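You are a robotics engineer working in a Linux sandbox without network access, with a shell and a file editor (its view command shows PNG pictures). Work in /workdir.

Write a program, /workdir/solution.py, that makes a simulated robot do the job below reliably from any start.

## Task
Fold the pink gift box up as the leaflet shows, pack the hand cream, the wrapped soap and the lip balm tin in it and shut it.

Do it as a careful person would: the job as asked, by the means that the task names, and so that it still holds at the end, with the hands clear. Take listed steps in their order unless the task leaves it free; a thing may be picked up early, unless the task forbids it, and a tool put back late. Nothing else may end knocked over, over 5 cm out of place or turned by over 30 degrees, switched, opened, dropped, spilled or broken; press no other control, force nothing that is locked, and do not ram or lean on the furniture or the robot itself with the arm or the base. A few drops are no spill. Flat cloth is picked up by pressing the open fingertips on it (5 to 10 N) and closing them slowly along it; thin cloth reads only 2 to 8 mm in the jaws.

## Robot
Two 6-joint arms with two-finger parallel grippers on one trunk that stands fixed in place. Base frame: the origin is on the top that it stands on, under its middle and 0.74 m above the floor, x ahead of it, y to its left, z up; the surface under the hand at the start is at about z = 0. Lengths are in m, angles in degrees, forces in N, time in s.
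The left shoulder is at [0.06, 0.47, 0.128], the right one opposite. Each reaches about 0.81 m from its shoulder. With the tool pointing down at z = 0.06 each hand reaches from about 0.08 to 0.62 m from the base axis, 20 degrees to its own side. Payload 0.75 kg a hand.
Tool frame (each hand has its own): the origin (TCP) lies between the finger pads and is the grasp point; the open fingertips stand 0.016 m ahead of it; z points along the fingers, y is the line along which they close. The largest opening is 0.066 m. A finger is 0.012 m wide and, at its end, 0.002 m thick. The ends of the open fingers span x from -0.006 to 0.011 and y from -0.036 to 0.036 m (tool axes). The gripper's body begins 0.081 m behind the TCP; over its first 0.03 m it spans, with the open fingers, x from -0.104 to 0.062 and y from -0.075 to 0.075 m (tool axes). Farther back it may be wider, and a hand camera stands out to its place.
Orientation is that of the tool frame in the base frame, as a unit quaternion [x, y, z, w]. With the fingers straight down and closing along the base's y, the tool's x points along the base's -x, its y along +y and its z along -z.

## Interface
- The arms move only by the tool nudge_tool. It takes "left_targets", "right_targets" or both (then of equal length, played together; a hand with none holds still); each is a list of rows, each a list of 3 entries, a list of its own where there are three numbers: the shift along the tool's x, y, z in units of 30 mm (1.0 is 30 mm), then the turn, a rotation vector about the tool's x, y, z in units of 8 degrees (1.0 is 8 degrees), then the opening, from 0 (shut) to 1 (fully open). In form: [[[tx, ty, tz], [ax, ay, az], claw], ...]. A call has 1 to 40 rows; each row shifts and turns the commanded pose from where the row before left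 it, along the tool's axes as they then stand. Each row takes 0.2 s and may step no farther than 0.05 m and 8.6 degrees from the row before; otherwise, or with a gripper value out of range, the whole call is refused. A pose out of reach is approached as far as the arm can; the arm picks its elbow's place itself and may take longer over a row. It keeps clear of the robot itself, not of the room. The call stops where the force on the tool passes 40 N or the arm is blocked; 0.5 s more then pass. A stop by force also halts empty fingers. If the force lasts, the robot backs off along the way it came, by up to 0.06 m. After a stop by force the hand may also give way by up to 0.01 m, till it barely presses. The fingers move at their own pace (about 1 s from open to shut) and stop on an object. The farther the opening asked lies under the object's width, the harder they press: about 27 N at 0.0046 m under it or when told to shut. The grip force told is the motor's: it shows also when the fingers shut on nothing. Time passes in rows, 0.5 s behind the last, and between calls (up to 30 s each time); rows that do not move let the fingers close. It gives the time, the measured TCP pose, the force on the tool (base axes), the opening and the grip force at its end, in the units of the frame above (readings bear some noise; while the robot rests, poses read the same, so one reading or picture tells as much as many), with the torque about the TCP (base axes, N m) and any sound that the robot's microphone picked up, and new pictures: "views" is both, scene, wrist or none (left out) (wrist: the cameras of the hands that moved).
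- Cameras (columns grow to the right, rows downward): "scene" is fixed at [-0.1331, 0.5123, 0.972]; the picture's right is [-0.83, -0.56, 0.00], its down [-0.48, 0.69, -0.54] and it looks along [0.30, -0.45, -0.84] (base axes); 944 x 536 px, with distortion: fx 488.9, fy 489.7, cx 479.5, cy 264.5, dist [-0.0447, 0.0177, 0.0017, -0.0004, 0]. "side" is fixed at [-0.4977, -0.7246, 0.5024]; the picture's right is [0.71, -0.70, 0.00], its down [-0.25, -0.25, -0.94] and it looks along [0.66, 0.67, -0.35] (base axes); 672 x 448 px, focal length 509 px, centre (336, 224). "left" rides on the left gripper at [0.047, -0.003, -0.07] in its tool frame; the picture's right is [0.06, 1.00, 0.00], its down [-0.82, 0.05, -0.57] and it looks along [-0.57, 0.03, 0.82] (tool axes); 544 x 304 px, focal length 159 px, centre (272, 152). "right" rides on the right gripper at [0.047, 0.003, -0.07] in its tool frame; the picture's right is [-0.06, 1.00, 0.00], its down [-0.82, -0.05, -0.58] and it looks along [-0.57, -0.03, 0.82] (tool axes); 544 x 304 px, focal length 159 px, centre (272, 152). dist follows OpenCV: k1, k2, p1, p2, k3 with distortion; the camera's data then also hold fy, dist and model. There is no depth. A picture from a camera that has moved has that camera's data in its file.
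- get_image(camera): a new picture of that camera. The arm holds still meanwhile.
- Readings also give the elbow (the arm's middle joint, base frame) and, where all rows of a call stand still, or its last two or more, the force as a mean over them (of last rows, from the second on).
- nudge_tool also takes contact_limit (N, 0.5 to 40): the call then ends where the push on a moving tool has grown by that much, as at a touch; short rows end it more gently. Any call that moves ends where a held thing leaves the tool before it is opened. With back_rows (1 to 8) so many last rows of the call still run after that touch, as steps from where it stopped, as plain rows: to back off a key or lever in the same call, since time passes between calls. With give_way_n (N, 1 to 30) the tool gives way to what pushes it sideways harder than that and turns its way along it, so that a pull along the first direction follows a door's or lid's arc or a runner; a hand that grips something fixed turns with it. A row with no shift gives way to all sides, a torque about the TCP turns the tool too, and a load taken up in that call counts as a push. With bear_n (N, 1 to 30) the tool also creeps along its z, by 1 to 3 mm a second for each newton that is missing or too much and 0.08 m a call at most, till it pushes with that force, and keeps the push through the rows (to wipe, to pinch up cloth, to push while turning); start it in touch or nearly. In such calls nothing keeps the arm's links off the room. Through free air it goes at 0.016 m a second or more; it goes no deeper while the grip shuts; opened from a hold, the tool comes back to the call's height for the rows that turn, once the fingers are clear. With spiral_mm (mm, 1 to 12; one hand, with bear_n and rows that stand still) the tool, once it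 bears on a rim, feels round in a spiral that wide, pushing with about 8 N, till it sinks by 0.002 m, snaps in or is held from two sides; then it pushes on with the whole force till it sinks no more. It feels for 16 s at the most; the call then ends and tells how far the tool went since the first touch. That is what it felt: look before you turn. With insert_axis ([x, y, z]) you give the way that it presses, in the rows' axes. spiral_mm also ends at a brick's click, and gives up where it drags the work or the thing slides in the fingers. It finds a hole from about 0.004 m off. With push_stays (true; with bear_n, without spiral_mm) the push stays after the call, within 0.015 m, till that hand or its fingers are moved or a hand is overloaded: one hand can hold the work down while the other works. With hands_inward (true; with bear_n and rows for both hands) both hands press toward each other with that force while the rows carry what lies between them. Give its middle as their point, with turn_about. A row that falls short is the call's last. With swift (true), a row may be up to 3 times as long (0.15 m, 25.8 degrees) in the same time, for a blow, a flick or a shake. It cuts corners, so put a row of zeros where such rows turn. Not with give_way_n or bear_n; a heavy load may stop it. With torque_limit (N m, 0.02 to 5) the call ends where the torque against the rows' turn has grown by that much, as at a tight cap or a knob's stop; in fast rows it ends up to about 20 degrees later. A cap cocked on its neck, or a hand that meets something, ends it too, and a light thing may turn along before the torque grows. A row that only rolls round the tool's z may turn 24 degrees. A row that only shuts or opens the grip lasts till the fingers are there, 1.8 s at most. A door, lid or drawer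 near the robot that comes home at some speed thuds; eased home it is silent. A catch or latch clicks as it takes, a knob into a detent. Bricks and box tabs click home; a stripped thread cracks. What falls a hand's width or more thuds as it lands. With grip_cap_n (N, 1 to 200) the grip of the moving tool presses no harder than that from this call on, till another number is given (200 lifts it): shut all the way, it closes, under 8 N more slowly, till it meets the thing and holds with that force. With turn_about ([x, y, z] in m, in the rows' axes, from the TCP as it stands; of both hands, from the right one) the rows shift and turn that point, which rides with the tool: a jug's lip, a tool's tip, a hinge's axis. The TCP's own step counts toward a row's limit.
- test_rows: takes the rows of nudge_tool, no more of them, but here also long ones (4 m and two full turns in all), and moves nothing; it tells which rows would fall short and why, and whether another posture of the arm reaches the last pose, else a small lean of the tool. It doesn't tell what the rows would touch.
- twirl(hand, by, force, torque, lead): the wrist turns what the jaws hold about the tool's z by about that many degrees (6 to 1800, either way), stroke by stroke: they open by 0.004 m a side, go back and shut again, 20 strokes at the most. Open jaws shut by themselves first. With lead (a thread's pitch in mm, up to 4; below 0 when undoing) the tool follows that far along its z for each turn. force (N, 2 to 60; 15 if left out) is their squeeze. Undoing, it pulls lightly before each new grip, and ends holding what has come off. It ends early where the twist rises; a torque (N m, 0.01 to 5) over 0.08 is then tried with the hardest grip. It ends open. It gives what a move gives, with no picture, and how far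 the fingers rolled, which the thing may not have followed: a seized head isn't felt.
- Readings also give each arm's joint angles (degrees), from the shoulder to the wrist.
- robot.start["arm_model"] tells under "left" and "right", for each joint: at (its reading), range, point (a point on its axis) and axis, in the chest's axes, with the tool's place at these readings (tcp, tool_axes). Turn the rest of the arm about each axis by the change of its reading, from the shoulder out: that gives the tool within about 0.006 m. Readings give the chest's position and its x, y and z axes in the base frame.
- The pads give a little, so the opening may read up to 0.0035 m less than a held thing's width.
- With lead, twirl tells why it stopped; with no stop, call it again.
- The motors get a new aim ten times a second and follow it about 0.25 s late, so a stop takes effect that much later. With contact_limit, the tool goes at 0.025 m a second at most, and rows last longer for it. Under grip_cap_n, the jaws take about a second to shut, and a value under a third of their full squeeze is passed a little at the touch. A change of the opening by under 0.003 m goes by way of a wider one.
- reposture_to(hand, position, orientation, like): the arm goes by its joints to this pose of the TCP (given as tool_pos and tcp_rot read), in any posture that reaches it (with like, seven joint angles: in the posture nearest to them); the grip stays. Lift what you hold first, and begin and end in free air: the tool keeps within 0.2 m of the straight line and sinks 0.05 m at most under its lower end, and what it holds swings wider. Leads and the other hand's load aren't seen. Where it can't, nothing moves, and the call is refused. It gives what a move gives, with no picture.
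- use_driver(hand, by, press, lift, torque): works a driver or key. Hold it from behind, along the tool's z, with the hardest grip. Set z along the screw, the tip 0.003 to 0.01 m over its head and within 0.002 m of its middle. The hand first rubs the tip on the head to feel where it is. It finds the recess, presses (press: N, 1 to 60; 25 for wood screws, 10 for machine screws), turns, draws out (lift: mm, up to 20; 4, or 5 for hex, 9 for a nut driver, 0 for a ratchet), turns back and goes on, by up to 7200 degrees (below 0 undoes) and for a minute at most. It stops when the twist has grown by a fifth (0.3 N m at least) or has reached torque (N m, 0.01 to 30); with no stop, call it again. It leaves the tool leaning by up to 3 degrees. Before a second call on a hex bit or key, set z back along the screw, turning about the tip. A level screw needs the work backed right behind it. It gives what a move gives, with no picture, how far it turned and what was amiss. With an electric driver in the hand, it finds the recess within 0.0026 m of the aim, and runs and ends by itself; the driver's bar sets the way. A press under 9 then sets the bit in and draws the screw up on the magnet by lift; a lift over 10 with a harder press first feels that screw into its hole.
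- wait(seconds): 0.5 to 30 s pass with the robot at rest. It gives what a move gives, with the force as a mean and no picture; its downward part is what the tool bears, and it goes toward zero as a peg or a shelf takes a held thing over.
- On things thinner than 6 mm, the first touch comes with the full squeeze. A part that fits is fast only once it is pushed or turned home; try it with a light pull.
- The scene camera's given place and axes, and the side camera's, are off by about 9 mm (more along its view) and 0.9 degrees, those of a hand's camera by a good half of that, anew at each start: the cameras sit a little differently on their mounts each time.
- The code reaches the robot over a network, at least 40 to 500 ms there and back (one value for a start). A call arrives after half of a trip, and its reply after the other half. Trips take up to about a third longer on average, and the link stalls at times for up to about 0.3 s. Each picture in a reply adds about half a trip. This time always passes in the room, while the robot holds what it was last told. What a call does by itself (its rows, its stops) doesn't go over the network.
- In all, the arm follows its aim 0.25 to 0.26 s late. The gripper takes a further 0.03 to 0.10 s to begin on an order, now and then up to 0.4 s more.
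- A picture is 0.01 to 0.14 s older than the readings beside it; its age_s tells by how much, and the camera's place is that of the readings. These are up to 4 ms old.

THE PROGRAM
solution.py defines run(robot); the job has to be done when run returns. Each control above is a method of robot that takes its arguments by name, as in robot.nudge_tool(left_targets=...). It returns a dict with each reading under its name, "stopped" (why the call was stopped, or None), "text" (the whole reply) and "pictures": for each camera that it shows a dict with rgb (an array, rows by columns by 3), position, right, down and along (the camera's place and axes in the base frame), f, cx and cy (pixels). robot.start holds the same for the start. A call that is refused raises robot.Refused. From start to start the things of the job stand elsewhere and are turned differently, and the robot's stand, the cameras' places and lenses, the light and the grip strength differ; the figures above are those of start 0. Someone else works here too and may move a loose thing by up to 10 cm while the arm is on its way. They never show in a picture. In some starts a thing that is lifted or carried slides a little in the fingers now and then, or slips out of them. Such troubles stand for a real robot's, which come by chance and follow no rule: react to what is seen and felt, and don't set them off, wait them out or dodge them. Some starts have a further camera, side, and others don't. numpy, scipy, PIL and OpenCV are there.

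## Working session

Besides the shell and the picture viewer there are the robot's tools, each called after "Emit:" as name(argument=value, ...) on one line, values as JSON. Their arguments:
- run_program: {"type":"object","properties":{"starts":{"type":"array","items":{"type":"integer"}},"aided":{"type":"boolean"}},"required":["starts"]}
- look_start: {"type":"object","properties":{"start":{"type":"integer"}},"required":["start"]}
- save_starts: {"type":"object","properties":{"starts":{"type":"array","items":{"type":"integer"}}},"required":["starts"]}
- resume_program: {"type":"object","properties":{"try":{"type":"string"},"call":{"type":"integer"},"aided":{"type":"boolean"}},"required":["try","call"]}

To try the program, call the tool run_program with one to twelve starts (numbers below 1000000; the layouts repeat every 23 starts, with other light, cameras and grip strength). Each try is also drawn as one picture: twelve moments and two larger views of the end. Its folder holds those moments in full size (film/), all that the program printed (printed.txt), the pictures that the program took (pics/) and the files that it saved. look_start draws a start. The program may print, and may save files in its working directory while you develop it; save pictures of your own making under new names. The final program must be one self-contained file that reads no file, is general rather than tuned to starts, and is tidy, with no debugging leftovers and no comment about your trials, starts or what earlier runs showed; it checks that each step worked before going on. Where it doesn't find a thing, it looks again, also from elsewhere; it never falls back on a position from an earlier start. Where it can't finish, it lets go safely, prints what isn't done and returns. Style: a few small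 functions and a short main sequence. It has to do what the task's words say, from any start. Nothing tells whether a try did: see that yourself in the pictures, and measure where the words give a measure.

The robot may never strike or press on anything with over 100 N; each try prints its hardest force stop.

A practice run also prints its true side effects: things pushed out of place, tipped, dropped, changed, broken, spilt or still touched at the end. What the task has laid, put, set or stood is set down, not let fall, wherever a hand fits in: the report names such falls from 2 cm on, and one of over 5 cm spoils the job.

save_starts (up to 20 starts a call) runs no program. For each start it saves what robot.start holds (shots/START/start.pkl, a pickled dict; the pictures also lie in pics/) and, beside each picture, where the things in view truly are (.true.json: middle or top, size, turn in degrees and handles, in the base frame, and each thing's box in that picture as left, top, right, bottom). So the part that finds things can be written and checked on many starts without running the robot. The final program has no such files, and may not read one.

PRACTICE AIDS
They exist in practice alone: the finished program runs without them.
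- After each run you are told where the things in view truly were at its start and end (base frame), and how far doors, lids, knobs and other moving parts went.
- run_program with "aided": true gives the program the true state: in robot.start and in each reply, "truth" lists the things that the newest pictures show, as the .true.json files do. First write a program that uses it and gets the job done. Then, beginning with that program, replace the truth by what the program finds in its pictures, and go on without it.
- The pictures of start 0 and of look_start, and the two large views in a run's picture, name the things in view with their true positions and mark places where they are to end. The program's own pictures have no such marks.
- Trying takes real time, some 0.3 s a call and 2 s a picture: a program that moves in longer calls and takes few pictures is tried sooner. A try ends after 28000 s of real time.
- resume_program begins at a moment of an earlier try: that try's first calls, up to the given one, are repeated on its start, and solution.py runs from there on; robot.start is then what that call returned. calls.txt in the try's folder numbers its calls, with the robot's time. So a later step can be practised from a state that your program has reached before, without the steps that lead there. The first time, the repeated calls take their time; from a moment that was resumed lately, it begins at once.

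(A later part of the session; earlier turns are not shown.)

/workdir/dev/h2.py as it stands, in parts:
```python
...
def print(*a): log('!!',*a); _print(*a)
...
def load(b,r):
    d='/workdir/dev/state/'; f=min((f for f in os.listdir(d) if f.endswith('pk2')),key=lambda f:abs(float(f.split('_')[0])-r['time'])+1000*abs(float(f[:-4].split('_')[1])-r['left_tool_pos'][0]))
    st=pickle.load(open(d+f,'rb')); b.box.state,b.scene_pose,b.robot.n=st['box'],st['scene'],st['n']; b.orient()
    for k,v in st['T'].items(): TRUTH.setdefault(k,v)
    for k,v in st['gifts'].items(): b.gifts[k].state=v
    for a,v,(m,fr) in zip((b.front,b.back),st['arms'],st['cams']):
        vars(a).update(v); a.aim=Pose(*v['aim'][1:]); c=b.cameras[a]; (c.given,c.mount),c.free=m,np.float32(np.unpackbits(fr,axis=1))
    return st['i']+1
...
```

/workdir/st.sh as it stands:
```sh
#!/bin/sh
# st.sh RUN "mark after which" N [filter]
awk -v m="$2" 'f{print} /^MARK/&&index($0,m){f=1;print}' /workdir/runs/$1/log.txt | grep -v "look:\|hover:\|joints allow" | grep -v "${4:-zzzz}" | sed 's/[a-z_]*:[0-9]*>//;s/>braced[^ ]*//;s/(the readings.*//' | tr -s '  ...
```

```bash
cd /workdir && W=230 ./st.sh 064_start0 "turn in the front ears" 45; echo; W=230 ./st.sh 064_start3 "turn in the front ears" 30
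```

```text
MARK turn in the front ears call 110 t 298.9 real 634
 . 111 pin:676>hold:639>travel:625 B[ 0 50 26] e[3.7 0.8 2.6] w0.1 f[-1 0 1] 
 . 112 pin:676>hold:640 B[ 0 50 6] e[ 2.3 -0.5 2.9] w0.1 f[-1 -5 20] 
 look 114 1 err [ 0.2 -0.1 0.3] 
 . 115 pry:777>travel:625 F[ 0 -206 21] e[-0.7 1.7 1. ] w0.0 f[0 1 1] 
 . 116 pry:778 F[ 0 -205 1] e[-1.1 1.6 1.4] w0.0 f[ 1 -3 19] 
 . 117 pry:780 F[ 0 -197 2] e[-1.5 -0.4 0.3] w0.0 f[ 2 -15 4] B[ 0 50 6] e[ 2.4 -0.7 2.9] w0.1 f[ 2 6 14] 
 . 118 pry:781 F[ 0 -167 79] e[ 0.4 4.3 -1.5] w0.0 f[ 0 -7 1] B[ 0 50 6] e[ 2.3 -0.8 2.9] w0.1 f[ 1 3 14] FW=32 IW=12 WT=16
 . 119 pry:782 F[ 0 -209 21] e[-1.4 2.9 -0.6] w0.0 f[0 1 1] B[ 0 50 6] e[ 2.2 -0.1 2.8] w0.1 f[ 0 -5 21] FW=9 IW=-0 WT=2
 . 120 reach_behind:793>travel:625 F[ 0 -171 35] e[-2.1 0.5 1.7] w65.8 f[-2 -1 2] IW=79 WT=13 box[214, -49, 1, 178, 0]
 . 121 reach_behind:794 F[ 0 -169 15] e[-3.1 0.3 -0.1] w65.6 f[-1 -4 3] FW=0 IW=100
 . 122 swing:798 F[ 0 -73 103] e[-1. 2.2 0.7] w41.7 f[0 0 2] FW=11 IW=61 WT=4
 . 123 roll_front:886 F[ 0 -83 13] e[-1.8 -2.2 -2.8] w20.4 f[ 1 -3 -1] 
 . 124 roll_front:887 F[ 0 -85 17] e[ 3.3 -3.3 -10.7] w0.0 f[-1 3 11] FW=6
 . 125 roll_front:891 
 . 126 roll_front:891 
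 . 127 roll_front:891 
 . 128 roll_front:891 
 . 129 roll_front:891 
 . 130 roll_front:891 
 . 131 roll_front:892 F[ 0 -85 80] e[ 1.4 1.5 -2.3] w30.0 f[ 1 -1 -2] 
 look 135 2 err [-0.6 0.4 0.7] FW 7/7 WT -7/4 IW 73/61
!! Trying to roll the front wall over: the tabs don't click home
 . 136 back_off:708 F[ 36 -133 170] e[ 0.3 1.1 -1.8] w64.0 f[-1 3 1] 
 . 137 anchor:214 
 . 138 back_off:708 B[ 28 247 170] e[-0.2 -0. 3.4] w66.1 f[-1 -1 -1] 
 . 139 anchor:214 
 look 143 2 err [-0.4 0.5 0.7] IW 73/61
 . 144 pin:676>hold:639>travel:625 B[ 0 50 26] e[ 0.6 -1.1 0.7] w0.1 f[ 0 -2 1] 
 . 145 pin:676>hold:640 B[ 0 50 6] e[ 0.6 -0.4 2.8] w0.1 f[-1 -4 20] 
 look 147 1 err [-0.2 0.8 0.7] IW 74/61
 . 148 pry:777>travel:625 F[ 0 -206 21] e[0.1 0.4 0.2] w0.0 f[ 0 -1 1] 
 . 149 pry:778 F[ 0 -205 1] e[-0.4 -0.8 1.7] w0.0 f[ 1 -1 19] 
 . 150 pry:780 F[ 0 -197 3] e[2.6 7.5 1.5] w0.0 f[ 1 -3 0] B[ 0 50 6] e[ 0.7 -0.5 2.9] w0.1 f[ 1 2 10] 
 . 151 pry:781 F[ 0 -167 79] e[ 3.8 5.8 -1.9] w0.0 f[ 2 -3 0] B[ 0 50 6] e[ 0.7 -1.1 2.9] w0.1 f[ 0 4 12] 
 . 152 pry:782 F[ 0 -209 21] e[1. 0.1 1.2] w0.0 f[-1 1 2] B[ 0 50 6] e[ 0.6 -0.4 3. ] w0.1 f[ 0 -6 21] 
 . 153 reach_behind:793>travel:625 F[ 0 -171 35] e[-0.5 -0.5 -1. ] w65.4 f[-2 2 0] FW=19 IW=76 WT=6
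 . 154 reach_behind:794 F[ 0 -169 15] e[-1.6 -1.2 1.8] w65.3 f[-2 -3 4] FW=6 IW=100 WT=8
 . 155 swing:798 F[ 0 -73 103] e[-1. 0.9 2.4] w40.9 f[0 0 2] FW=10 IW=63 WT=4
 . 156 roll_front:886 F[ 0 -83 13] e[-0.2 -3.6 -1. ] w20.6 f[ 0 -4 0] 
 . 157 roll_front:887 F[ 0 -85 17] e[ 3.5 -7.1 -10.4] w0.1 f[-2 2 5] FW=5
 . 158 roll_front:891 FW=4
 . 159 roll_front:891 
 . 160 roll_front:891 
 . 161 roll_front:891 

MARK turn in the front ears call 110 t 318.5 real 654
 . 111 pin:676>hold:639>travel:625 B[ 0 50 26] e[ 0.6 -0.4 0.5] w0.0 f[0 0 1] 
 . 112 pin:676>hold:640 B[ 0 50 6] e[-0.8 -1.2 2.2] w0.0 f[-2 -9 21] 
 look 114 1 err [-1.7 -1.2 -0.2] 
 . 115 pry:777>travel:625 F[ 0 -206 21] e[0.7 0.4 1.9] w0.1 f[-1 1 0] 
 . 116 pry:778 F[ 0 -205 1] e[ 0.2 -0.6 0.7] w0.1 f[ 0 -1 18] 
 . 117 pry:780 F[ 0 -197 2] e[2.3 1.4 0.4] w0.1 f[ 1 -11 0] B[ 0 50 6] e[-0.7 -1.6 2.6] w0.0 f[ 2 9 13] 
 . 118 pry:781 F[ 0 -167 79] e[ 2.7 2.7 -2.1] w0.1 f[ 1 -6 -1] B[ 0 50 6] e[-0.8 -1.7 2.3] w0.0 f[ 0 4 18] FW=34 IW=11 WT=12
 . 119 pry:782 F[ 0 -209 20] e[0.8 0.9 1.1] w0.1 f[0 1 1] B[ 0 50 6] e[-0.8 -1.5 2.2] w0.0 f[ 0 -6 22] FW=10 IW=-0 WT=-1
 . 120 reach_behind:793>travel:625 F[ 0 -171 35] e[ 0.6 0.7 -1.2] w65.7 f[-1 3 0] 
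 . 121 reach_behind:794 F[ 0 -169 15] e[ 0.6 0.1 -0.9] w65.7 f[-1 0 1] 
 . 122 swing:798 F[ 0 -73 103] e[-1.1 -0.1 -0.1] w41.1 f[-2 -1 2] FW=84 IW=5 WT=6
 . 123 roll_front:886 F[ 0 -83 13] e[ 1.9 22.3 65.2] w58.9 f[ 2 -4 8] FW=91 IW=2 LFE=108 RFE=108 WT=3
 > 123 stopped in row 17 (left hand): the force on the tool passed its limit at 48 N 
!! Trying to roll the front wall over: stopped in row 17 (left hand): the force on the tool passed its limit at 48 N 
 . 124 back_off:708 F[ 3 -100 136] e[-0.8 0.2 7. ] w65.6 f[-1 3 0] FW=48 LFE=91 RFE=90 WT=1 box[213, -71, 2, 180, 0]
 . 125 anchor:214 
 . 126 back_off:708 B[-1 90 66] e[-2. -1.3 5.1] w10.1 f[-3 -3 -2] LS=86 RS=85
 . 127 anchor:214 
 look 131 2 err [ -2.6 -69.6 0.1] FW 0/48
 . 132 bring:692>travel:625 F[ 0 -110 25] e[-0.6 0.3 2.7] w0.2 f[0 1 1] 
 . 133 bring:692>travel:625 B[ 0 170 25] e[-0. -0.9 0.4] w0.0 f[1 0 0] 
 . 134 bring:699 F[ 0 -110 30] e[ 1. -0.7 -1.8] w0.2 f[ 1 1 -2] B[ 0 170 30] e[-1.8 0.7 0.4] w0.0 f[ 0 0 -2] FW=45 box[206, 5, 2, -180, 0]
 look 138 2 err [-2.3 -1.9 0.5] FW 0/45
 . 139 bring:692>travel:625 F[ 0 -110 25] e[0.3 0.5 3.2] w0.2 f[0 1 2] FW=36
 . 140 bring:692>travel:625 B[ 0 170 25] e[-0.2 -1.2 0.7] w0.2 f[0 0 2] FW=33
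 . 141 bring:699 F[ 0 -110 30] e[-0.2 -1.3 0.3] w0.2 f[ 0 -1 -2] B[ 0 170 30] e[-0.7 0.1 0.7] w0.2 f[ 0 0 -3] FW=14 box[204, -48, 2, -180, 0]
 look 145 2 err [-2.5 -3.1 0.5] FW 0/14
 . 146 pin:676>hold:639>travel:625 B[ 0 50 26] e[0.9 1.4 0.5] w0.2 f[0 0 2] 
 . 147 pin:676>hold:640 B[ 0 50 6] e[ 0.1 -0.6 2.3] w0.2 f[-1 -7 22] 
```

```bash
cd /workdir && cat dry2.py; ls runs | tail -30; cat runs/060*/log.txt | grep -A14 "MARK.*ears\|MARK.*ear" | tail -40 | cut -c1-220
```

```text
# dry run of solution.py on an ideal robot: dry.py START | dry.py TAG
import sys,pickle,json,runpy,os,copy,numpy as np,shutil
from scipy.spatial.transform import Rotation as Ro
a=sys.argv[1]; SEEN=set()
from scipy.spatial import cKDTree
import inspect
def boxp(*r): return np.stack(np.meshgrid(*[np.linspace(a,b,int((b-a)/14)+2) for a,b in r]),-1).reshape(-1,3)
BODY=np.vstack([boxp((-40,25),(-75,75),(-111,-81)),boxp((-104,0),(-23,23),(-135,-85)),boxp((25,62),(-13,13),(-100,-62)),boxp((-30,30),(-30,30),(-225,-111))])
def hand(p,Q,c):
    f=[(x*(5+d*0.33)+2.5,sg*(c*33+t*(2+d*0.42)),16-d) for d in (0,15,30,45,60) for x in (-1,1) for sg in (-1,1) for t in (0,1)]
    return p*1000+Q.apply(np.vstack([BODY,f]))
def clear(H):
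    P=np.vstack(H); pole=np.hypot(P[:,0]+0.36*np.maximum(P[:,2]-45,0),P[:,1])-np.where(P[:,2]<28,47,np.where(P[:,2]<75,32,20))
    return dict(hands=cKDTree(H[0]).query(H[1])[0].min(),pole=pole.min(),leaflet=np.where((abs(P[:,1]+10)<275)&(P[:,2]<270),(330+0.73*P[:,2]-P[:,0])*0.8,99).min(),table=min(h[:len(BODY),2].min() for h in H))
class R:
    class Refused(Exception): pass
    def __init__(s): s.start=st; s.r=dict(st); s.r['text']=''; s.r['stopped']=None; s.n=0
    def out(s):
        s.n+=1
        for t in s.r['truth']:
            if 'now' in t: t['now']=20
        return dict(s.r)
    def put(s,c,yaw):
        for t in s.r['truth']:
            if t['name'].endswith('inside'): t['top']=list(c/1000); t['yaw']=yaw
    def get_image(s,**k): return s.out()
    def wait(s,**k): return s.out()
    def reposture_to(s,hand,position,orientation): s.r[hand+'_tool_pos']=position; s.r[hand+'_tcp_rot']=orientation; return s.out()
    def nudge_tool(s,**k):
        S={h:[np.array(s.r[h+'_tool_pos']),Ro.from_quat(s.r[h+'_tcp_rot']),s.r[h+'_grip_width']/0.066] for h in ('left','right')}; low={}
        for i in range(max(len(k.get(h+'_targets',[])) for h in S)):
            for h,(p,Q,c) in S.items():
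                if h+'_targets' in k: d,w,c=k[h+'_targets'][i]; S[h]=[p+Q.apply(d)*0.03,Q*Ro.from_rotvec(np.radians(w)*8),c]
            H=[hand(*v) for v in S.values()]
            for n,v in clear(H).items():
                if n=='hands' and v<low.get(n,999): pt=H[1][cKDTree(H[0]).query(H[1])[0].argmin()]; info=[Q.inv().apply(pt-p*1000).round() for p,Q,c in S.values()]
                low[n]=min(low.get(n,999),v)
        for h,(p,Q,c) in S.items(): s.r[h+'_tool_pos']=list(p); s.r[h+'_tcp_rot']=list(Q.as_quat()); s.r[h+'_grip_width']=c*0.066
        bad={n:round(v) for n,v in low.items() if (n=='pole' and v<25 if CMD else v<(20 if n=='hands' else 5))}
        where='>'.join(f'{f.function}:{f.lineno}' for f in inspect.stack()[::-1] if 'c_job' in f.filename and f.function not in('f','play','move','go','run','attempt'))
        if bad and where not in SEEN: SEEN.add(where); print('NEAR',bad,where,*(info if 'hands' in bad else []))
        s.r['time']+=0.5+0.2*max(len(k.get(h+'_targets',[])) for h in ('left','right')); return s.out()

import cv2
st=pickle.load(open(f'shots/{a}/start.pkl','rb')); T={t['name']:t for t in json.load(open(f'shots/{a}/pics/000_scene.true.json'))['things']}; st['truth']=[]
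for c in ('left','right','side'):
    if os.path.exists(f'shots/{a}/pics/000_{c}.true.json'): T.update({t['name']:t for t in json.load(open(f'shots/{a}/pics/000_{c}.true.json'))['things']})
G={}
for f in ('a_arm','b_see','c_job'): exec(compile(open(f'/workdir/src/{f}.py').read(),f'/workdir/src/{f}.py','exec'),G)
CMD='cmd' in sys.argv; G['STIFFNESS']*=1 if CMD else 1000; G['Arm'].settle=lambda s:0; B=[]; I=G['Bench'].__init__; G['Bench'].__init__=lambda s,r:(I(s,r),B.append(s))[0]
pose=lambda t:[t['centre'][0]*1000,t['centre'][1]*1000,t['yaw']]
fing={h:np.median([cv2.imread(f).max(2) for f in __import__('glob').glob(f'runs/062_start5/pics/*{h}.png')],0)<48 for h in ('left','right')}
def get_image(s,camera):
    p=dict(st['pictures'][camera]); b=B[0]
    if camera!='scene':
        fr=lambda r:G['frame'](Ro.from_quat(r[camera+'_tcp_rot']).as_matrix(),np.array(r[camera+'_tool_pos'])*1000)
        m=fr(s.r)@np.linalg.inv(fr(st))@G['camera_pose'](p); p.update(right=m[:3,0],down=m[:3,1],along=m[:3,2],position=m[:3,3]/1000)
    v=G['View'](p); box=G['Box'](0,0); box.state[:3]=pose(T['pink gift box'])
    if b.scene_pose is not None: box=b.box
    im=np.zeros_like(p['rgb']); im[:]=(160,125,85); im[cv2.morphologyEx(box.draw(v,box.state),cv2.MORPH_CLOSE,np.ones((3,3)))>0]=(185,125,130)
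    for k,g in getattr(b,'gifts',{}).items():
        im[g.draw(v,g.state if g.state[:2].any() else np.r_[pose(T[k]),9])>0]={'green':(60,100,70),'purple':(110,90,140),'gold':(150,115,40)}[g.colour]
    if camera!='scene': im[fing[camera]]=35
    p['rgb']=im; return {'pictures':{camera:p},'text':'taken'}
R.get_image=get_image; r=R(); r.r['text']='click'
if len(sys.argv)>2: G['Bench'].look=lambda s,*a,**k:0
A=G['attempt']
def attempt(b,name,step,*x):
    if CMD and b.scene_pose is not None: b.arms.left.offsets=np.r_[3.5,0,0,0,0,0]; b.arms.right.offsets=np.r_[-3.5,0,0,0,0,0]
    try: step(b,*x)
    except G['Failed'] as e:
        import traceback; print('FAILED',name,e,'>'.join(f'{f.name}:{f.lineno}' for f in traceback.extract_tb(e.__traceback__) if 'c_job' in f.filename)); b.back_off()
    return True
G['attempt']=attempt
try: G['run'](r); print('dry ok',r.n,'calls',round(r.r['time']),'s')
except Exception:
    import traceback; print(''.join(traceback.format_exc().splitlines(True)[-12:]).replace('~','').replace('^','')); sys.exit(1)
045_start5
046_start5
047_start5
048_start5
049_start5
050_start5
051_start5
052_start5
053_start5
054_start5
055_start5
056_start5
057_start5
058_start5
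059_start5
060_start5
061_start5
062_start5
063_start11
063_start18
063_start5
063_start8
064_start0
064_start12
064_start16
064_start18
064_start3
064_start5
064_start7
064_start9
```

```bash
cd /workdir && cat dev/e1_full.py; cat dev/e1.py; grep -l "rolled" runs/*/log.txt | tail; for d in $(grep -l "rolled" runs/0[45]*/log.txt | tail -3); do echo $d; grep -B7 -A6 "rolled" $d | cut -c1-210; done
```

```text
def run(robot):
    j=Job(robot)
    def dragged():
        j.travel(j.B,j.pose((0,200,200),-Z,X),200); j.travel(j.F,j.pose((0,-150,200),-Z,X),200); j.pic('left')
        j.drag(vec(160,-60*j.pole,0),90+90*j.pole)
    def side1(): j.side(-j.pole)
    def side2(): j.side(j.pole)
    def backears():
        j.home(j.B,-Y); j.home(j.F); j.home(j.B); j.drag(vec(195,-50*j.pole,0),90+90*j.pole); j.hold(j.F,0,-45); j.pic('right')
        for sx in (j.pole,-j.pole): j.ear(j.B,sx)
    def ears():
        j.home(j.F); j.pic('left'); j.hold(j.B,0,50)
        for sx in (j.pole,-j.pole): j.ear(j.F,sx)
    def frontup(): j.front()
    def rolled(): j.roll()
    steps=[dragged,side1,side2,backears,ears,frontup,rolled]
    names=[f.__name__ for f in steps]
    for f in steps[names.index(j.done)+1 if j.done else 0:]: f(); j.mark(f.__name__)
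    j.pic()
def run(robot):
    j=Job(robot)
    def dragged():
        j.travel(j.B,j.pose((0,200,200),-Z,X),200); j.travel(j.F,j.pose((0,-150,200),-Z,X),200); j.pic('left')
        j.drag(vec(165,-75*j.pole,0),90+90*j.pole)
    def side1(): j.side(-j.pole)
    def side2(): j.home(j.B); j.home(j.F); j.drag(vec(200,-55*j.pole,0),90+90*j.pole); j.side(j.pole)
    def backears():
        j.home(j.B); j.home(j.F); j.hold(j.F,0,-110,force=12); j.pic('right')
        for sx in (j.pole,-j.pole): j.ear(j.B,sx)
    def ears():
        j.home(j.F); j.pic('left'); j.hold(j.B,0,115,force=12)
        for sx in (j.pole,-j.pole): j.ear(j.F,sx)
    def frontup(): j.home(j.F); j.hold(j.B,0,50); j.front()
    def rolled(): j.roll()
    def moved(): j.home(j.F); j.home(j.B); j.drag(vec(176,66*j.pole,0),90+90*j.pole,(-20,230))
    def wings():
        for sx in (j.pole,-j.pole): j.wing(sx)
    def ajar(): j.ajar()
    def flap(): j.flap()
    def lid(): j.lid()
    def shut(): j.shut()
    steps=[dragged,side1,side2,backears,ears,frontup,rolled,moved,wings,ajar,flap,lid,shut]
    names=[f.__name__ for f in steps]
    try:
      for f in steps[names.index(j.done)+1 if j.done else 0:]: f(); j.mark(f.__name__)
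    except Failed as e: log('FAILED',e)
    j.pic()
runs/040_start5/log.txt
runs/048_start5/log.txt
runs/053_start5/log.txt
runs/054_start5/log.txt
runs/055_start5/log.txt
runs/053_start5/log.txt
 roll90 F want [  0.  -68.   37.6] err [ 1.1 -0.3  0.3] w 58.4 F [-1.3 -0.1  3.7] FW=90 IW=28 LBE=91 LFE=92 LS=88 RBE=91 RFE=92 RS=88 WT=69 box [205, -53, 1, 178, 0]
 roll110 F want [  0.  -69.2  29. ] err [ 1.1 -1.3  0.6] w 51.3 F [ 0.7 -2.5  2.7] FW=89 IW=28 LBE=91 LFE=92 LS=89 RBE=91 RS=89 WT=88 box [205, -53, 1, 178, 0]
 roll130 F want [  0.  -72.7  21.7] err [ 0.3 -0.6  1.5] w 41.4 F [ 0.2 -2.4  3.2] FW=88 IW=36 LBE=91 LFE=90 LS=90 RBE=91 RS=90 WT=97 box [205, -53, 1, 178, 0]
 roll150 F want [ -0.  -78.   16.2] err [ 0.4 -1.6  0.7] w 30.9 F [ 1.9 -2.9  0.9] FW=89 IW=58 LBE=91 LFE=90 LS=90 RBE=91 RS=90 WT=96 box [205, -53, 1, 178, 0]
 roll165 F want [  0.  -82.8  13.4] err [0.8 3.6 3.5] w 22.5 F [0.9 3.1 2.2] FW=89 IW=63 LBE=91 LFE=90 LS=90 RBE=91 RS=90 WT=96 box [205, -53, 1, 178, 0]
 pinch F want [  0.  -84.8  13. ] err [ 0.5 -1.   6. ] w 8.1 F [-0.3 -1.3  1.4] FW=90 IW=110 LBE=91 LFE=90 LS=88 RBE=91 RS=88 WT=70 box [205, -53, 1, 178, 0]
 free F want [  0.  -84.8  90. ] err [ 1.4 -1.1 -0.9] w 30.3 F [-1.2  1.  -1.6] FW=90 IW=109 LBE=91 LFE=90 LS=88 RBE=91 RS=88 WT=70 box [205, -53, 1, 178, 0]
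MARK rolled call 96 t 313.9 FW=90 IW=109 LBE=91 LFE=90 LS=88 RBE=91 RS=88 WT=70 box [205, -53, 1, 178, 0]
drag miss [  29. -125.] 2.0
drag miss [  7. -12.] 0.0
drag miss [0. 1.] 0.0
drag F want [ -0. -20.  40.] err [ 0.7 -0.9 -2.4] w 0.2 F [-0.6  0.1 -1.7] FW=50 IW=63 LBE=91 LFE=88 LS=87 RS=88 WT=52 box [176, 73, 2, -180, 0]
MARK moved call 106 t 344.1 FW=50 IW=63 LBE=91 LFE=88 LS=87 RS=88 WT=52 box [176, 73, 2, -180, 0]
hold F want [-38.  190.    5.3] err [-0.2 -0.8  2.6] w 0.2 F [-3.1 13.2 23.5] IW=63 LBE=91 LFE=88 LS=87 RBE=91 RS=88 box [176, 73, 2, -180, 0]
runs/054_start5/log.txt
 free F want [   0.  -207.8   19.8] err [1.  1.1 1.2] w 0.0 F [0.4 0.8 0.6] FW=4 LBE=91 LFE=91 LS=88 RBE=91 RFE=92 RS=88 box [205, -51, 1, 179, 0]
 dn F want [  -0.  -205.2    1. ] err [ 0.7 -1.1 -0.1] w 0.0 F [ 0.7 -0.6 15.2] FW=4 LBE=91 LFE=91 LS=88 RBE=91 RFE=92 RS=88 box [205, -51, 1, 179, 0]
 in F want [  -0.  -197.2    0.9] err [ 0.6 -2.2  0.2] w 0.0 F [  1.9 -14.8   7.5] FW=4 LBE=91 LFE=91 LS=88 RBE=91 RFE=92 RS=88 box [205, -51, 2, 179, 0]
 lift F want [  -0.  -166.6   77.8] err [ 0.8  2.9 -2.4] w 0.0 F [-0.  -5.2 -0.5] FW=37 IW=9 LBE=91 LFE=91 LS=88 RBE=91 RFE=92 RS=88 WT=10 box [205, -51, 2, 179, 0]
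 free F want [   0.  -208.8   19.7] err [ 0.1  1.  -0.2] w 0.0 F [0.3 0.1 1.3] FW=12 LBE=91 LFE=91 LS=88 RBE=91 RFE=92 RS=88 box [205, -51, 1, 179, 0]
 up F want [ -0.  -91.7  91.5] err [-1.   0.   0.6] w 0.0 F [ 1.1 -3.6  1.1] FW=73 IW=26 LBE=91 LFE=91 LS=88 RBE=91 RFE=92 RS=88 WT=13 box [206, -53, 1, 178, 0]
MARK frontup call 88 t 302.9 FW=73 IW=26 LBE=91 LFE=91 LS=88 RBE=91 RFE=92 RS=88 WT=13 box [206, -53, 1, 178, 0]
 rolled F want [  0.  -82.8  13.4] err [-0.6  4.3  3.4] w 22.3 F [-0.1  3.8  3.1] FW=89 IW=63 LBE=91 LFE=90 LS=90 RBE=91 RFE=90 RS=90 WT=96 box [206, -53, 1, 178, 0]
 pinch F want [  0.  -84.8  17. ] err [-0.8 -0.3  2.7] w 8.4 F [-1.2  0.2 -1.3] FW=90 IW=107 LBE=91 LFE=90 LS=88 RBE=91 RFE=90 RS=88 WT=73 box [206, -53, 1, 178, 0]
 push F want [  0.  -84.8  14. ] err [-0.5  0.1  4.9] w 8.4 F [-1.5 -1.1 24.1] FW=90 IW=101 LBE=91 LFE=90 LS=89 RBE=91 RFE=90 RS=89 WT=80 box [206, -53, 1, 178, 0]
   > 92 heard: click, click
 push F want [  0.  -84.8  14. ] err [-0.6  0.   4.8] w 8.4 F [-1.4 -0.7 26.6] FW=90 IW=101 LBE=91 LFE=90 LS=89 RBE=91 RFE=90 RS=89 WT=80 box [206, -53, 1, 178, 0]
   > 93 left hand out of reach, approached as far as the arm can: row 1 (row 1: the arm can't take that pose from this posture; short by 0.0 m and 4.0 degrees)
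FAILED a pose was out of reach
runs/055_start5/log.txt
 rolled F want [  0.  -82.8  13.4] err [-0.9  4.   3.3] w 21.9 F [0.1 3.9 1.8] FW=89 IW=69 LBE=91 LFE=90 LS=89 RBE=91 RFE=90 RS=89 WT=92 box [206, -53, 1, 178, 0]
 pinch F want [  0.  -84.8  17. ] err [-1.1 -0.3  2.1] w 8.4 F [-0.8 -0.8 -5.2] FW=90 IW=110 LBE=91 LFE=90 LS=88 RBE=91 RFE=90 RS=88 WT=70 box [206, -53, 1, 178, 0]
 push F want [  0.  -84.8  17. ] err [-0.8 -0.2  1.7] w 8.1 F [-2.7  4.3 23. ] FW=90 IW=108 LBE=91 LFE=90 LS=88 RBE=91 RFE=90 RS=88 WT=72 box [206, -53, 1, 178, 0]
 off F want [  0.  -84.8  80. ] err [-0.1 -0.2 -1.4] w 30.2 F [-1.1 -0.4 -2.7] FW=90 IW=106 LBE=91 LFE=90 LS=88 RBE=91 RFE=90 RS=88 WT=73 box [206, -53, 1, 178, 0]
MARK rolled call 92 t 317.2 FW=90 IW=106 LBE=91 LFE=90 LS=88 RBE=91 RFE=90 RS=88 WT=73 box [206, -53, 1, 178, 0]
drag miss [  30. -120.] 2.0
drag miss [  7. -15.] 0.0
drag miss [ 1. -1.] -1.0
drag F want [ -0. -20.  40.] err [-0.4 -0.  -2.1] w 0.2 F [-0.3  0.2 -1.1] FW=90 IW=106 LFE=90 LS=88 RFE=90 RS=88 WT=73 box [177, 67, 2, -179, 0]
MARK moved call 102 t 347.6 FW=90 IW=106 LFE=90 LS=88 RFE=90 RS=88 WT=73 box [177, 67, 2, -179, 0]
hold F want [-38.  190.    5.3] err [-1.4 -0.8  2.8] w 0.2 F [-2.8 12.7 26. ] IW=106 LBE=91 LFE=90 LS=88 RBE=91 RS=88 box [177, 67, 2, -179, 0]
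```

```bash
cd /workdir && ls runs/055_start5 runs/054_start5; grep -n -A7 "def sweep" dev/j0_old.py dev/j0_good.py; grep -n -A3 "def front" dev/j0_old.py dev/j0_good.py; grep -B12 "roll90" runs/053_start5/log.txt | cut -c1-200
```

```text
runs/054_start5:
calls.txt
film
film.png
log.txt
pics
printed.txt
solution.py
state

runs/055_start5:
calls.txt
film
film.png
log.txt
pics
printed.txt
solution.py
state
dev/j0_old.py:87:    def sweep(s,o,out,w,deep=11):
dev/j0_old.py-88-        def at(a,fold=0,off=0,z=0,gap=None):
dev/j0_old.py-89-            lean=np.interp(a,(60,120),(20,48)); gap=np.interp(a,(45,110),(66,30)) if gap is None else gap
dev/j0_old.py-90-            d=out*cos(a)+Z*sin(a); up=Z*cos(a)-out*sin(a); down=-out*sin(lean)-Z*cos(lean)
dev/j0_old.py-91-            p=vec(*o,1.5+z)+w*d-1.5*up+deep*(down if a+lean<90 else -d)+off*out
dev/j0_old.py-92-            return s.pose(p,down,Z*sin(lean)-out*cos(lean),gap,fold*up,1)
dev/j0_old.py-93-        return at
dev/j0_old.py-94-    def overfold(s,arm,o,out,w,to):
--
dev/j0_good.py:78:    def sweep(s,o,out,w,deep=11):
dev/j0_good.py-79-        def at(a,fold=0,off=0,z=0):
dev/j0_good.py-80-            lean=np.interp(a,(60,120),(20,48)); gap=np.interp(a,(45,110),(66,30))
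dev/j0_good.py-81-            d=out*cos(a)+Z*sin(a); up=Z*cos(a)-out*sin(a); down=-out*sin(lean)-Z*cos(lean)
dev/j0_good.py-82-            p=vec(*o,1.5+z)+w*d-1.5*up+deep*(down if a+lean<90 else -d)+off*out
dev/j0_good.py-83-            return s.pose(p,down,Z*sin(lean)-out*cos(lean),gap,fold*up,1)
dev/j0_good.py-84-        return at
dev/j0_good.py-85-    def wedge(s,arm,name,o,out,w,to=45,P=12,eye=None):
dev/j0_old.py:115:    def front(s):
dev/j0_old.py-116-        F=s.F; o=(0,-88.2); s.wedge(F,'front wall',o,-Y,108,45,P=5,lean=12); at=s.edge(o,-Y); s.update()
dev/j0_old.py-117-        s.go(F,at(114,0,z=5),at(100,0,z=2),*[at(90,a,fold=1.5) for a in (10,25,45,65,80,95)],pace=8); s.show(' up',F)
dev/j0_old.py-118-        s.go(F,*[at(90,a) for a in (70,40)],at(125,35)); s.show(' free',F)
--
dev/j0_good.py:120:    def front(s):
dev/j0_good.py-121-        F=s.F; o=(0,-88.2); s.wedge(F,'front wall',o,-Y,108,45,P=9); at=s.sweep(o,-Y,108,18)
dev/j0_good.py-122-        s.go(F,at(11,off=14,z=20),at(11,off=12),*[at(a,1.5) for a in (11,25,45,65,80,90)],pace=8); s.show(' up',F)
dev/j0_good.py-123-    def roll(s):
hold B want [-0.  50.   5.9] err [1.1 0.7 2. ] w 0.0 F [-1.9 -3.5 25.2] LBE=91 LFE=91 LS=88 RBE=91 RFE=92 RS=88 box [205, -51, 1, 179, 0]
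 dn F want [  -0.  -206.2    0. ] err [ 2.5 -1.2  0.9] w 0.0 F [ 1.2 -1.6 18.7] LBE=91 LFE=91 LS=88 RBE=91 RFE=92 RS=88 box [205, -51, 1, 179, 0]
 in F want [  -0.  -197.2    0. ] err [1.9 0.  1.2] w 0.0 F [  1.8 -13.9   2.3] LBE=91 LFE=91 LS=88 RBE=91 RFE=92 RS=88 box [205, -51, 2, 179, 0]
 lift F want [  -0.  -166.6   76.8] err [ 1.6  2.6 -1.3] w 0.0 F [ 2.  -7.3  1.4] FW=34 IW=11 LBE=91 LFE=91 LS=88 RBE=91 RFE=92 RS=88 WT=12 box [205, -51, 2, 179, 0]
 free F want [  -0.  -208.8   18.8] err [1.1 0.7 0.7] w 0.0 F [0.1 0.2 1.6] FW=10 LBE=91 LFE=91 LS=88 RBE=91 RFE=92 RS=88 box [205, -51, 1, 179, 0]
 up F want [ -0.  -83.9  91.3] err [1.  0.3 1.4] w 0.0 F [-0.4 -1.9  1.5] FW=79 IW=20 LBE=91 LFE=91 LS=88 RBE=91 RFE=92 RS=88 WT=16 box [205, -53, 1, 178, 0]
 free F want [   0.  -195.1   52.2] err [ 1.1  0.1 -0.5] w 0.0 F [-0.6  3.3 -0.9] FW=30 IW=12 LBE=91 LFE=91 LS=88 RBE=91 RFE=92 RS=88 WT=8 box [205, -53, 1, 178, 0]
MARK frontup call 81 t 291.4 FW=30 IW=12 LBE=91 LFE=91 LS=88 RBE=91 RFE=92 RS=88 WT=8 box [205, -53, 1, 178, 0]
 up F want [  -0.  -104.4   84.4] err [ 0.9 -0.2 -1. ] w 30.2 F [ 1.7 -4.5 -0.3] FW=80 IW=15 LBE=91 LFE=91 LS=88 RBE=91 RFE=92 RS=88 WT=12 box [205, -53, 1, 178, 0]
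 roll20 F want [ -0.  -95.3  74.6] err [0.6 0.8 1.6] w 60.0 F [ 1.6 -3.9  1.2] FW=90 IW=18 LBE=91 LFE=91 LS=88 RBE=91 RFE=92 RS=88 WT=15 box [205, -53, 1, 178, 0]
 roll45 F want [ -0.  -80.7  65.3] err [ 0.7 -1.2  0.1] w 60.0 F [ 0.9 -5.2  2.2] FW=91 IW=28 LBE=91 LFE=91 LS=88 RBE=91 RFE=92 RS=88 WT=28 box [205, -53, 1, 178, 0]
 roll70 F want [  0.  -71.4  50.7] err [ 0.7 -1.3 -0.6] w 60.0 F [ 0.5 -4.4  3.5] FW=91 IW=28 LBE=91 LFE=91 LS=88 RBE=91 RFE=92 RS=88 WT=52 box [205, -53, 1, 178, 0]
 roll90 F want [  0.  -68.   37.6] err [ 1.1 -0.3  0.3] w 58.4 F [-1.3 -0.1  3.7] FW=90 IW=28 LBE=91 LFE=92 LS=88 RBE=91 RFE=92 RS=88 WT=69 box [205, -53, 1, 178, 0]
```

```bash
cd /workdir && grep -A7 "def sweep" runs/055_start5/solution.py; grep -A3 "def front(" runs/055_start5/solution.py;  grep -A6 "def roll(" runs/055_start5/solution.py; grep -A5 "def edge(" runs/055_start5/solution.py; grep -A3 "def pose(" runs/055_start5/solution.py
```

```text
    def sweep(s,o,out,w):
        def at(a,fold=0,push=0,off=0,z=0,deep=11):
            lean=np.interp(a,(45,130),(0,34)) if deep else -4; d=out*cos(a)+Z*sin(a); up=Z*cos(a)-out*sin(a)
            face=-out*sin(lean+24)-Z*cos(lean+24)
            p=vec(*o,1.5+z)+w*d-1.5*up+deep*(face if a+lean<66 else -d)+(off+2)*out
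            k=abs(out[0]); return s.pose(p,-out*sin(lean)-Z*cos(lean)-0.21*k*Y,out+0.09*k*Y*(deep==0),0,fold*up-push*d)
        return at
    def wedge(s,arm,name,o,out,w,to=45,P=12,eye=None):
    def front(s):
        F=s.F; o=(0,-88.2); s.wedge(F,'front wall',o,-Y,108,45,P=9); at=s.sweep(o,-Y,108)
        s.go(F,*[at(a,1.5,deep=18) for a in (11,25,45,65,80,90)],pace=8); s.show(' up',F)
    def roll(s):
    def roll(s):
        F=s.F; s.update(); top=s.edge((0,-83),-Y); way=[]
        for p in (20,45,70,90,110,130,150,165):
            lean=np.interp(p,(90,160),(30,0)); gap=min(66,(40*sin(p)+10)/cos(lean))
            way.append(top(40,90+p,z=52,fold=3,gap=gap,lean=lean,finger=-1))
        s.go(F,*way,pace=5); s.show(' rolled',F)
        s.go(F,*[s.pose((0,-84.8,17),-Z,Y,0)]*4); s.show(' pinch',F)
    def edge(s,o,out):
        def at(r,a,push=0,z=0,fold=0,gap=66,lean=30,finger=1):
            d=out*cos(a)+Z*sin(a); up=Z*cos(a)-out*sin(a)
            return s.pose(vec(*o,z)+s.fix+r*d,-out*sin(lean)-Z*cos(lean),Z*sin(lean)-out*cos(lean),gap,fold*up-push*d,finger)
        return at
    fix=np.zeros(3)
    def pose(s,at,down,across,gap=0,force=(0,0,0),finger=0):
        z=unit(down); y=unit(vec(*across)-z*(z@across)); 
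        return Pose(s.c+s.R@(vec(*at)+finger*y*gap/2),s.R@np.column_stack([np.cross(y,z),y,z]),gap,s.R@vec(*force))
    def follow(s,start,way):
```

```bash
cd /workdir && ls runs/063_start8/pics | grep left.png | tail -3; ls runs/063_start18/pics | grep right.png | tail -3; python mont.py 3 1 $(ls runs/063_start8/pics/*left.png | tail -3) $(ls runs/063_start18/pics/*right.png | tail -3) $(ls runs/063_start11/pics/*right.png | tail -3); cat mont.py; python - <<'E'
import json
for s in (8,18):
    for t in json.load(open(f'/workdir/shots/{s}/pics/000_scene.true.json'))['things']:
        if 'pink' not in t['name'] or t['name']=='pink gift box': print(s,{k:v for k,v in t.items()})
E
```

```text
069_left.png
072_left.png
074_left.png
093_right.png
095_right.png
098_right.png
import sys,cv2,numpy as np,glob,os
# usage: mont.py cols scale files...
cols=int(sys.argv[1]); sc=float(sys.argv[2]); fs=sys.argv[3:]
crop=os.environ.get('CROP')
ims=[]
for f in fs:
    a=cv2.imread(f)
    if crop:
        x0,y0,x1,y1=map(int,crop.split(',')); a=a[y0:y1,x0:x1]
    a=cv2.resize(a,None,fx=sc,fy=sc,interpolation=cv2.INTER_CUBIC if sc>1 else cv2.INTER_AREA)
    g=float(os.environ.get('GAMMA',0.75)); a=(255*(a/255.)**g).astype(np.uint8)
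    cv2.putText(a,os.path.basename(f)[:-4],(3,14),0,0.5,(0,255,255),1); ims.append(a)
h=max(a.shape[0] for a in ims); w=max(a.shape[1] for a in ims)
ims=[cv2.copyMakeBorder(a,0,h-a.shape[0],0,w-a.shape[1],0) for a in ims]
while len(ims)%cols: ims.append(ims[0]*0)
cv2.imwrite('/workdir/t.png',np.vstack([np.hstack(ims[i:i+cols]) for i in range(0,len(ims),cols)]))
8 {'name': 'pink gift box', 'centre': [0.159, -0.063, 0.002], 'size': [0.163, 0.173, 0.003], 'yaw': -169.0, 'tilt': 0, 'foot_top_z': [0.0, 0.003], 'box': [476, 216, 579, 306]}
8 {'name': 'hand cream', 'centre': [0.231, 0.315, 0.019], 'size': [0.09, 0.03, 0.02], 'yaw': -74.0, 'tilt': 0, 'foot_top_z': [0.009, 0.029], 'box': [348, 306, 390, 350]}
8 {'name': 'wrapped soap', 'centre': [0.161, 0.295, 0.019], 'size': [0.07, 0.044, 0.019], 'yaw': -74.0, 'tilt': 0, 'foot_top_z': [0.009, 0.028], 'box': [376, 327, 416, 368]}
8 {'name': 'lip balm tin', 'centre': [0.088, 0.274, 0.019], 'size': [0.053, 0.053, 0.019], 'yaw': -74.0, 'tilt': 0, 'foot_top_z': [0.009, 0.028], 'box': [412, 354, 439, 383]}
8 {'name': 'gift goods board', 'centre': [0.159, 0.294, 0.005], 'size': [0.14, 0.236, 0.009], 'yaw': -74.0, 'tilt': 0, 'foot_top_z': [0.0, 0.009], 'box': [333, 296, 464, 412]}
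8 {'name': 'gift box leaflet', 'centre': [0.505, 0.035, 0.133], 'size': [0.42, 0.193, 0.265], 'yaw': -94.0, 'tilt': 0, 'foot_top_z': [0.0, 0.265], 'box': [306, 53, 497, 253]}
18 {'name': 'pink gift box', 'centre': [0.157, 0.016, 0.002], 'size': [0.163, 0.173, 0.003], 'yaw': 12.0, 'tilt': 0, 'foot_top_z': [0.0, 0.003], 'box': [466, 277, 539, 327]}
18 {'name': 'hand cream', 'centre': [0.062, -0.272, 0.019], 'size': [0.09, 0.03, 0.02], 'yaw': 74.0, 'tilt': 0, 'foot_top_z': [0.009, 0.029], 'box': [484, 235, 496, 250]}
18 {'name': 'wrapped soap', 'centre': [0.132, -0.292, 0.019], 'size': [0.07, 0.044, 0.019], 'yaw': 74.0, 'tilt': 0, 'foot_top_z': [0.009, 0.028]}
18 {'name': 'lip balm tin', 'centre': [0.205, -0.313, 0.019], 'size': [0.053, 0.053, 0.019], 'yaw': 74.0, 'tilt': 0, 'foot_top_z': [0.009, 0.028], 'box': [440, 239, 455, 251]}
18 {'name': 'gift goods board', 'centre': [0.134, -0.292, 0.005], 'size': [0.14, 0.236, 0.009], 'yaw': 74.0, 'tilt': 0, 'foot_top_z': [0.0, 0.009], 'box': [435, 231, 504, 263]}
```

View /workdir/t.png

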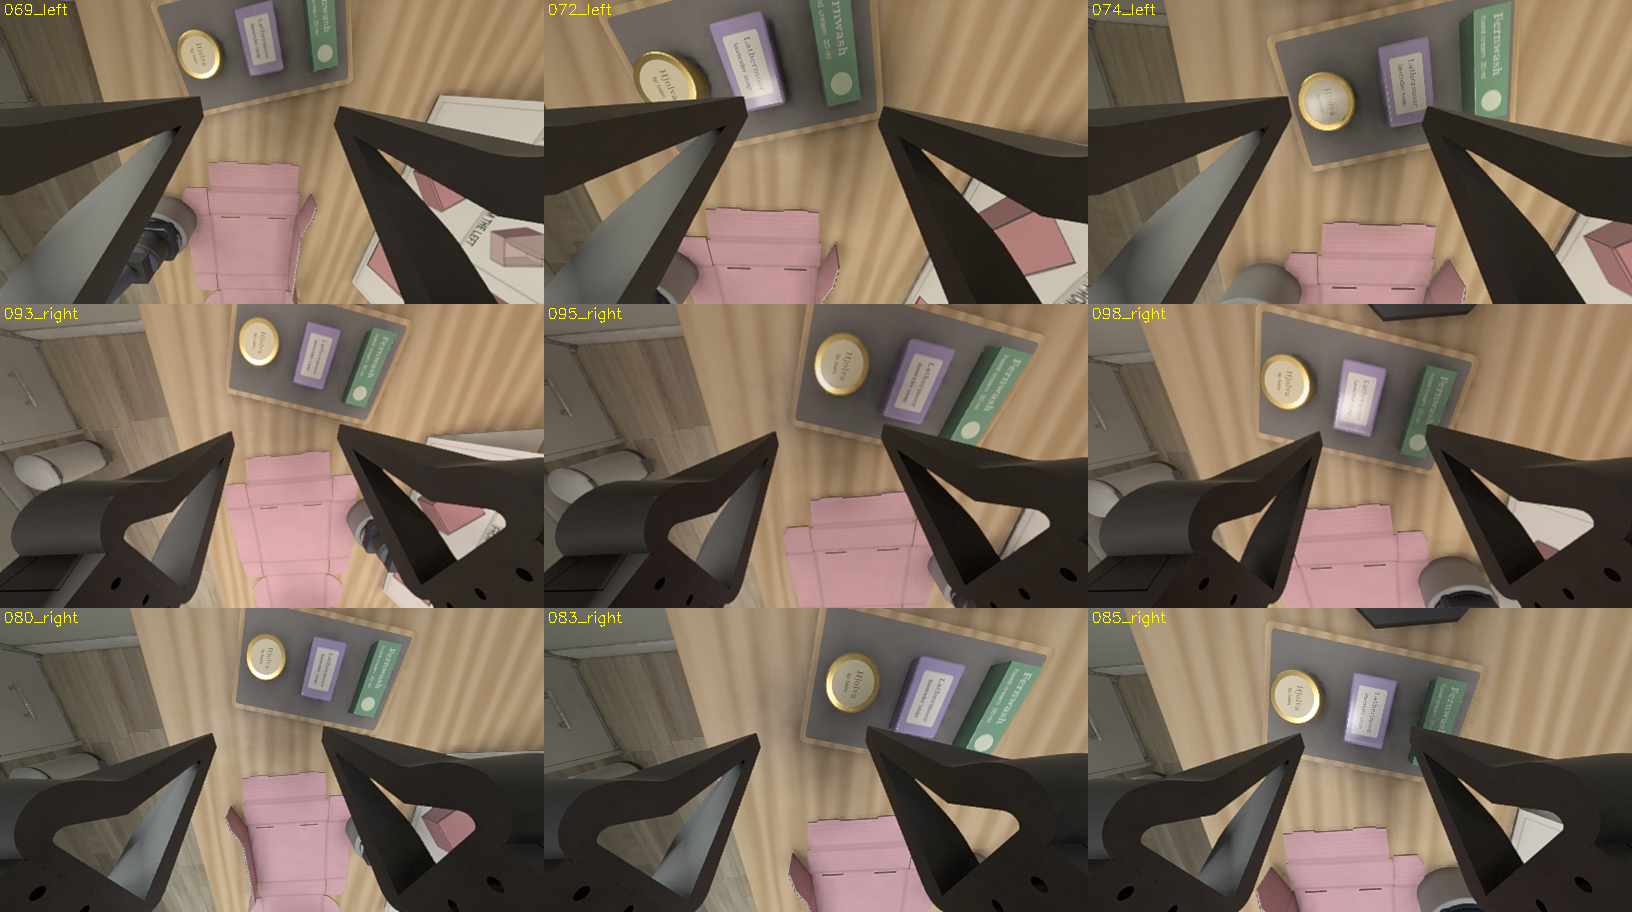

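```bash
cd /workdir && cat leaf.py | head -30; ls pics m0.png m1.png; python -c "
import cv2
for f in ('m0.png','m1.png'): print(cv2.imread(f).shape)"
```

```text
import cv2,numpy as np
# super-resolve the leaflet from many starts
ref=cv2.imread('shots/13/pics/000_scene.png')
cv2.imwrite('t.png',cv2.resize(ref[50:330,170:490],None,fx=4,fy=4,interpolation=cv2.INTER_CUBIC))
m0.png
m1.png

pics:
(800, 800, 3)
(1380, 2080, 3)
```

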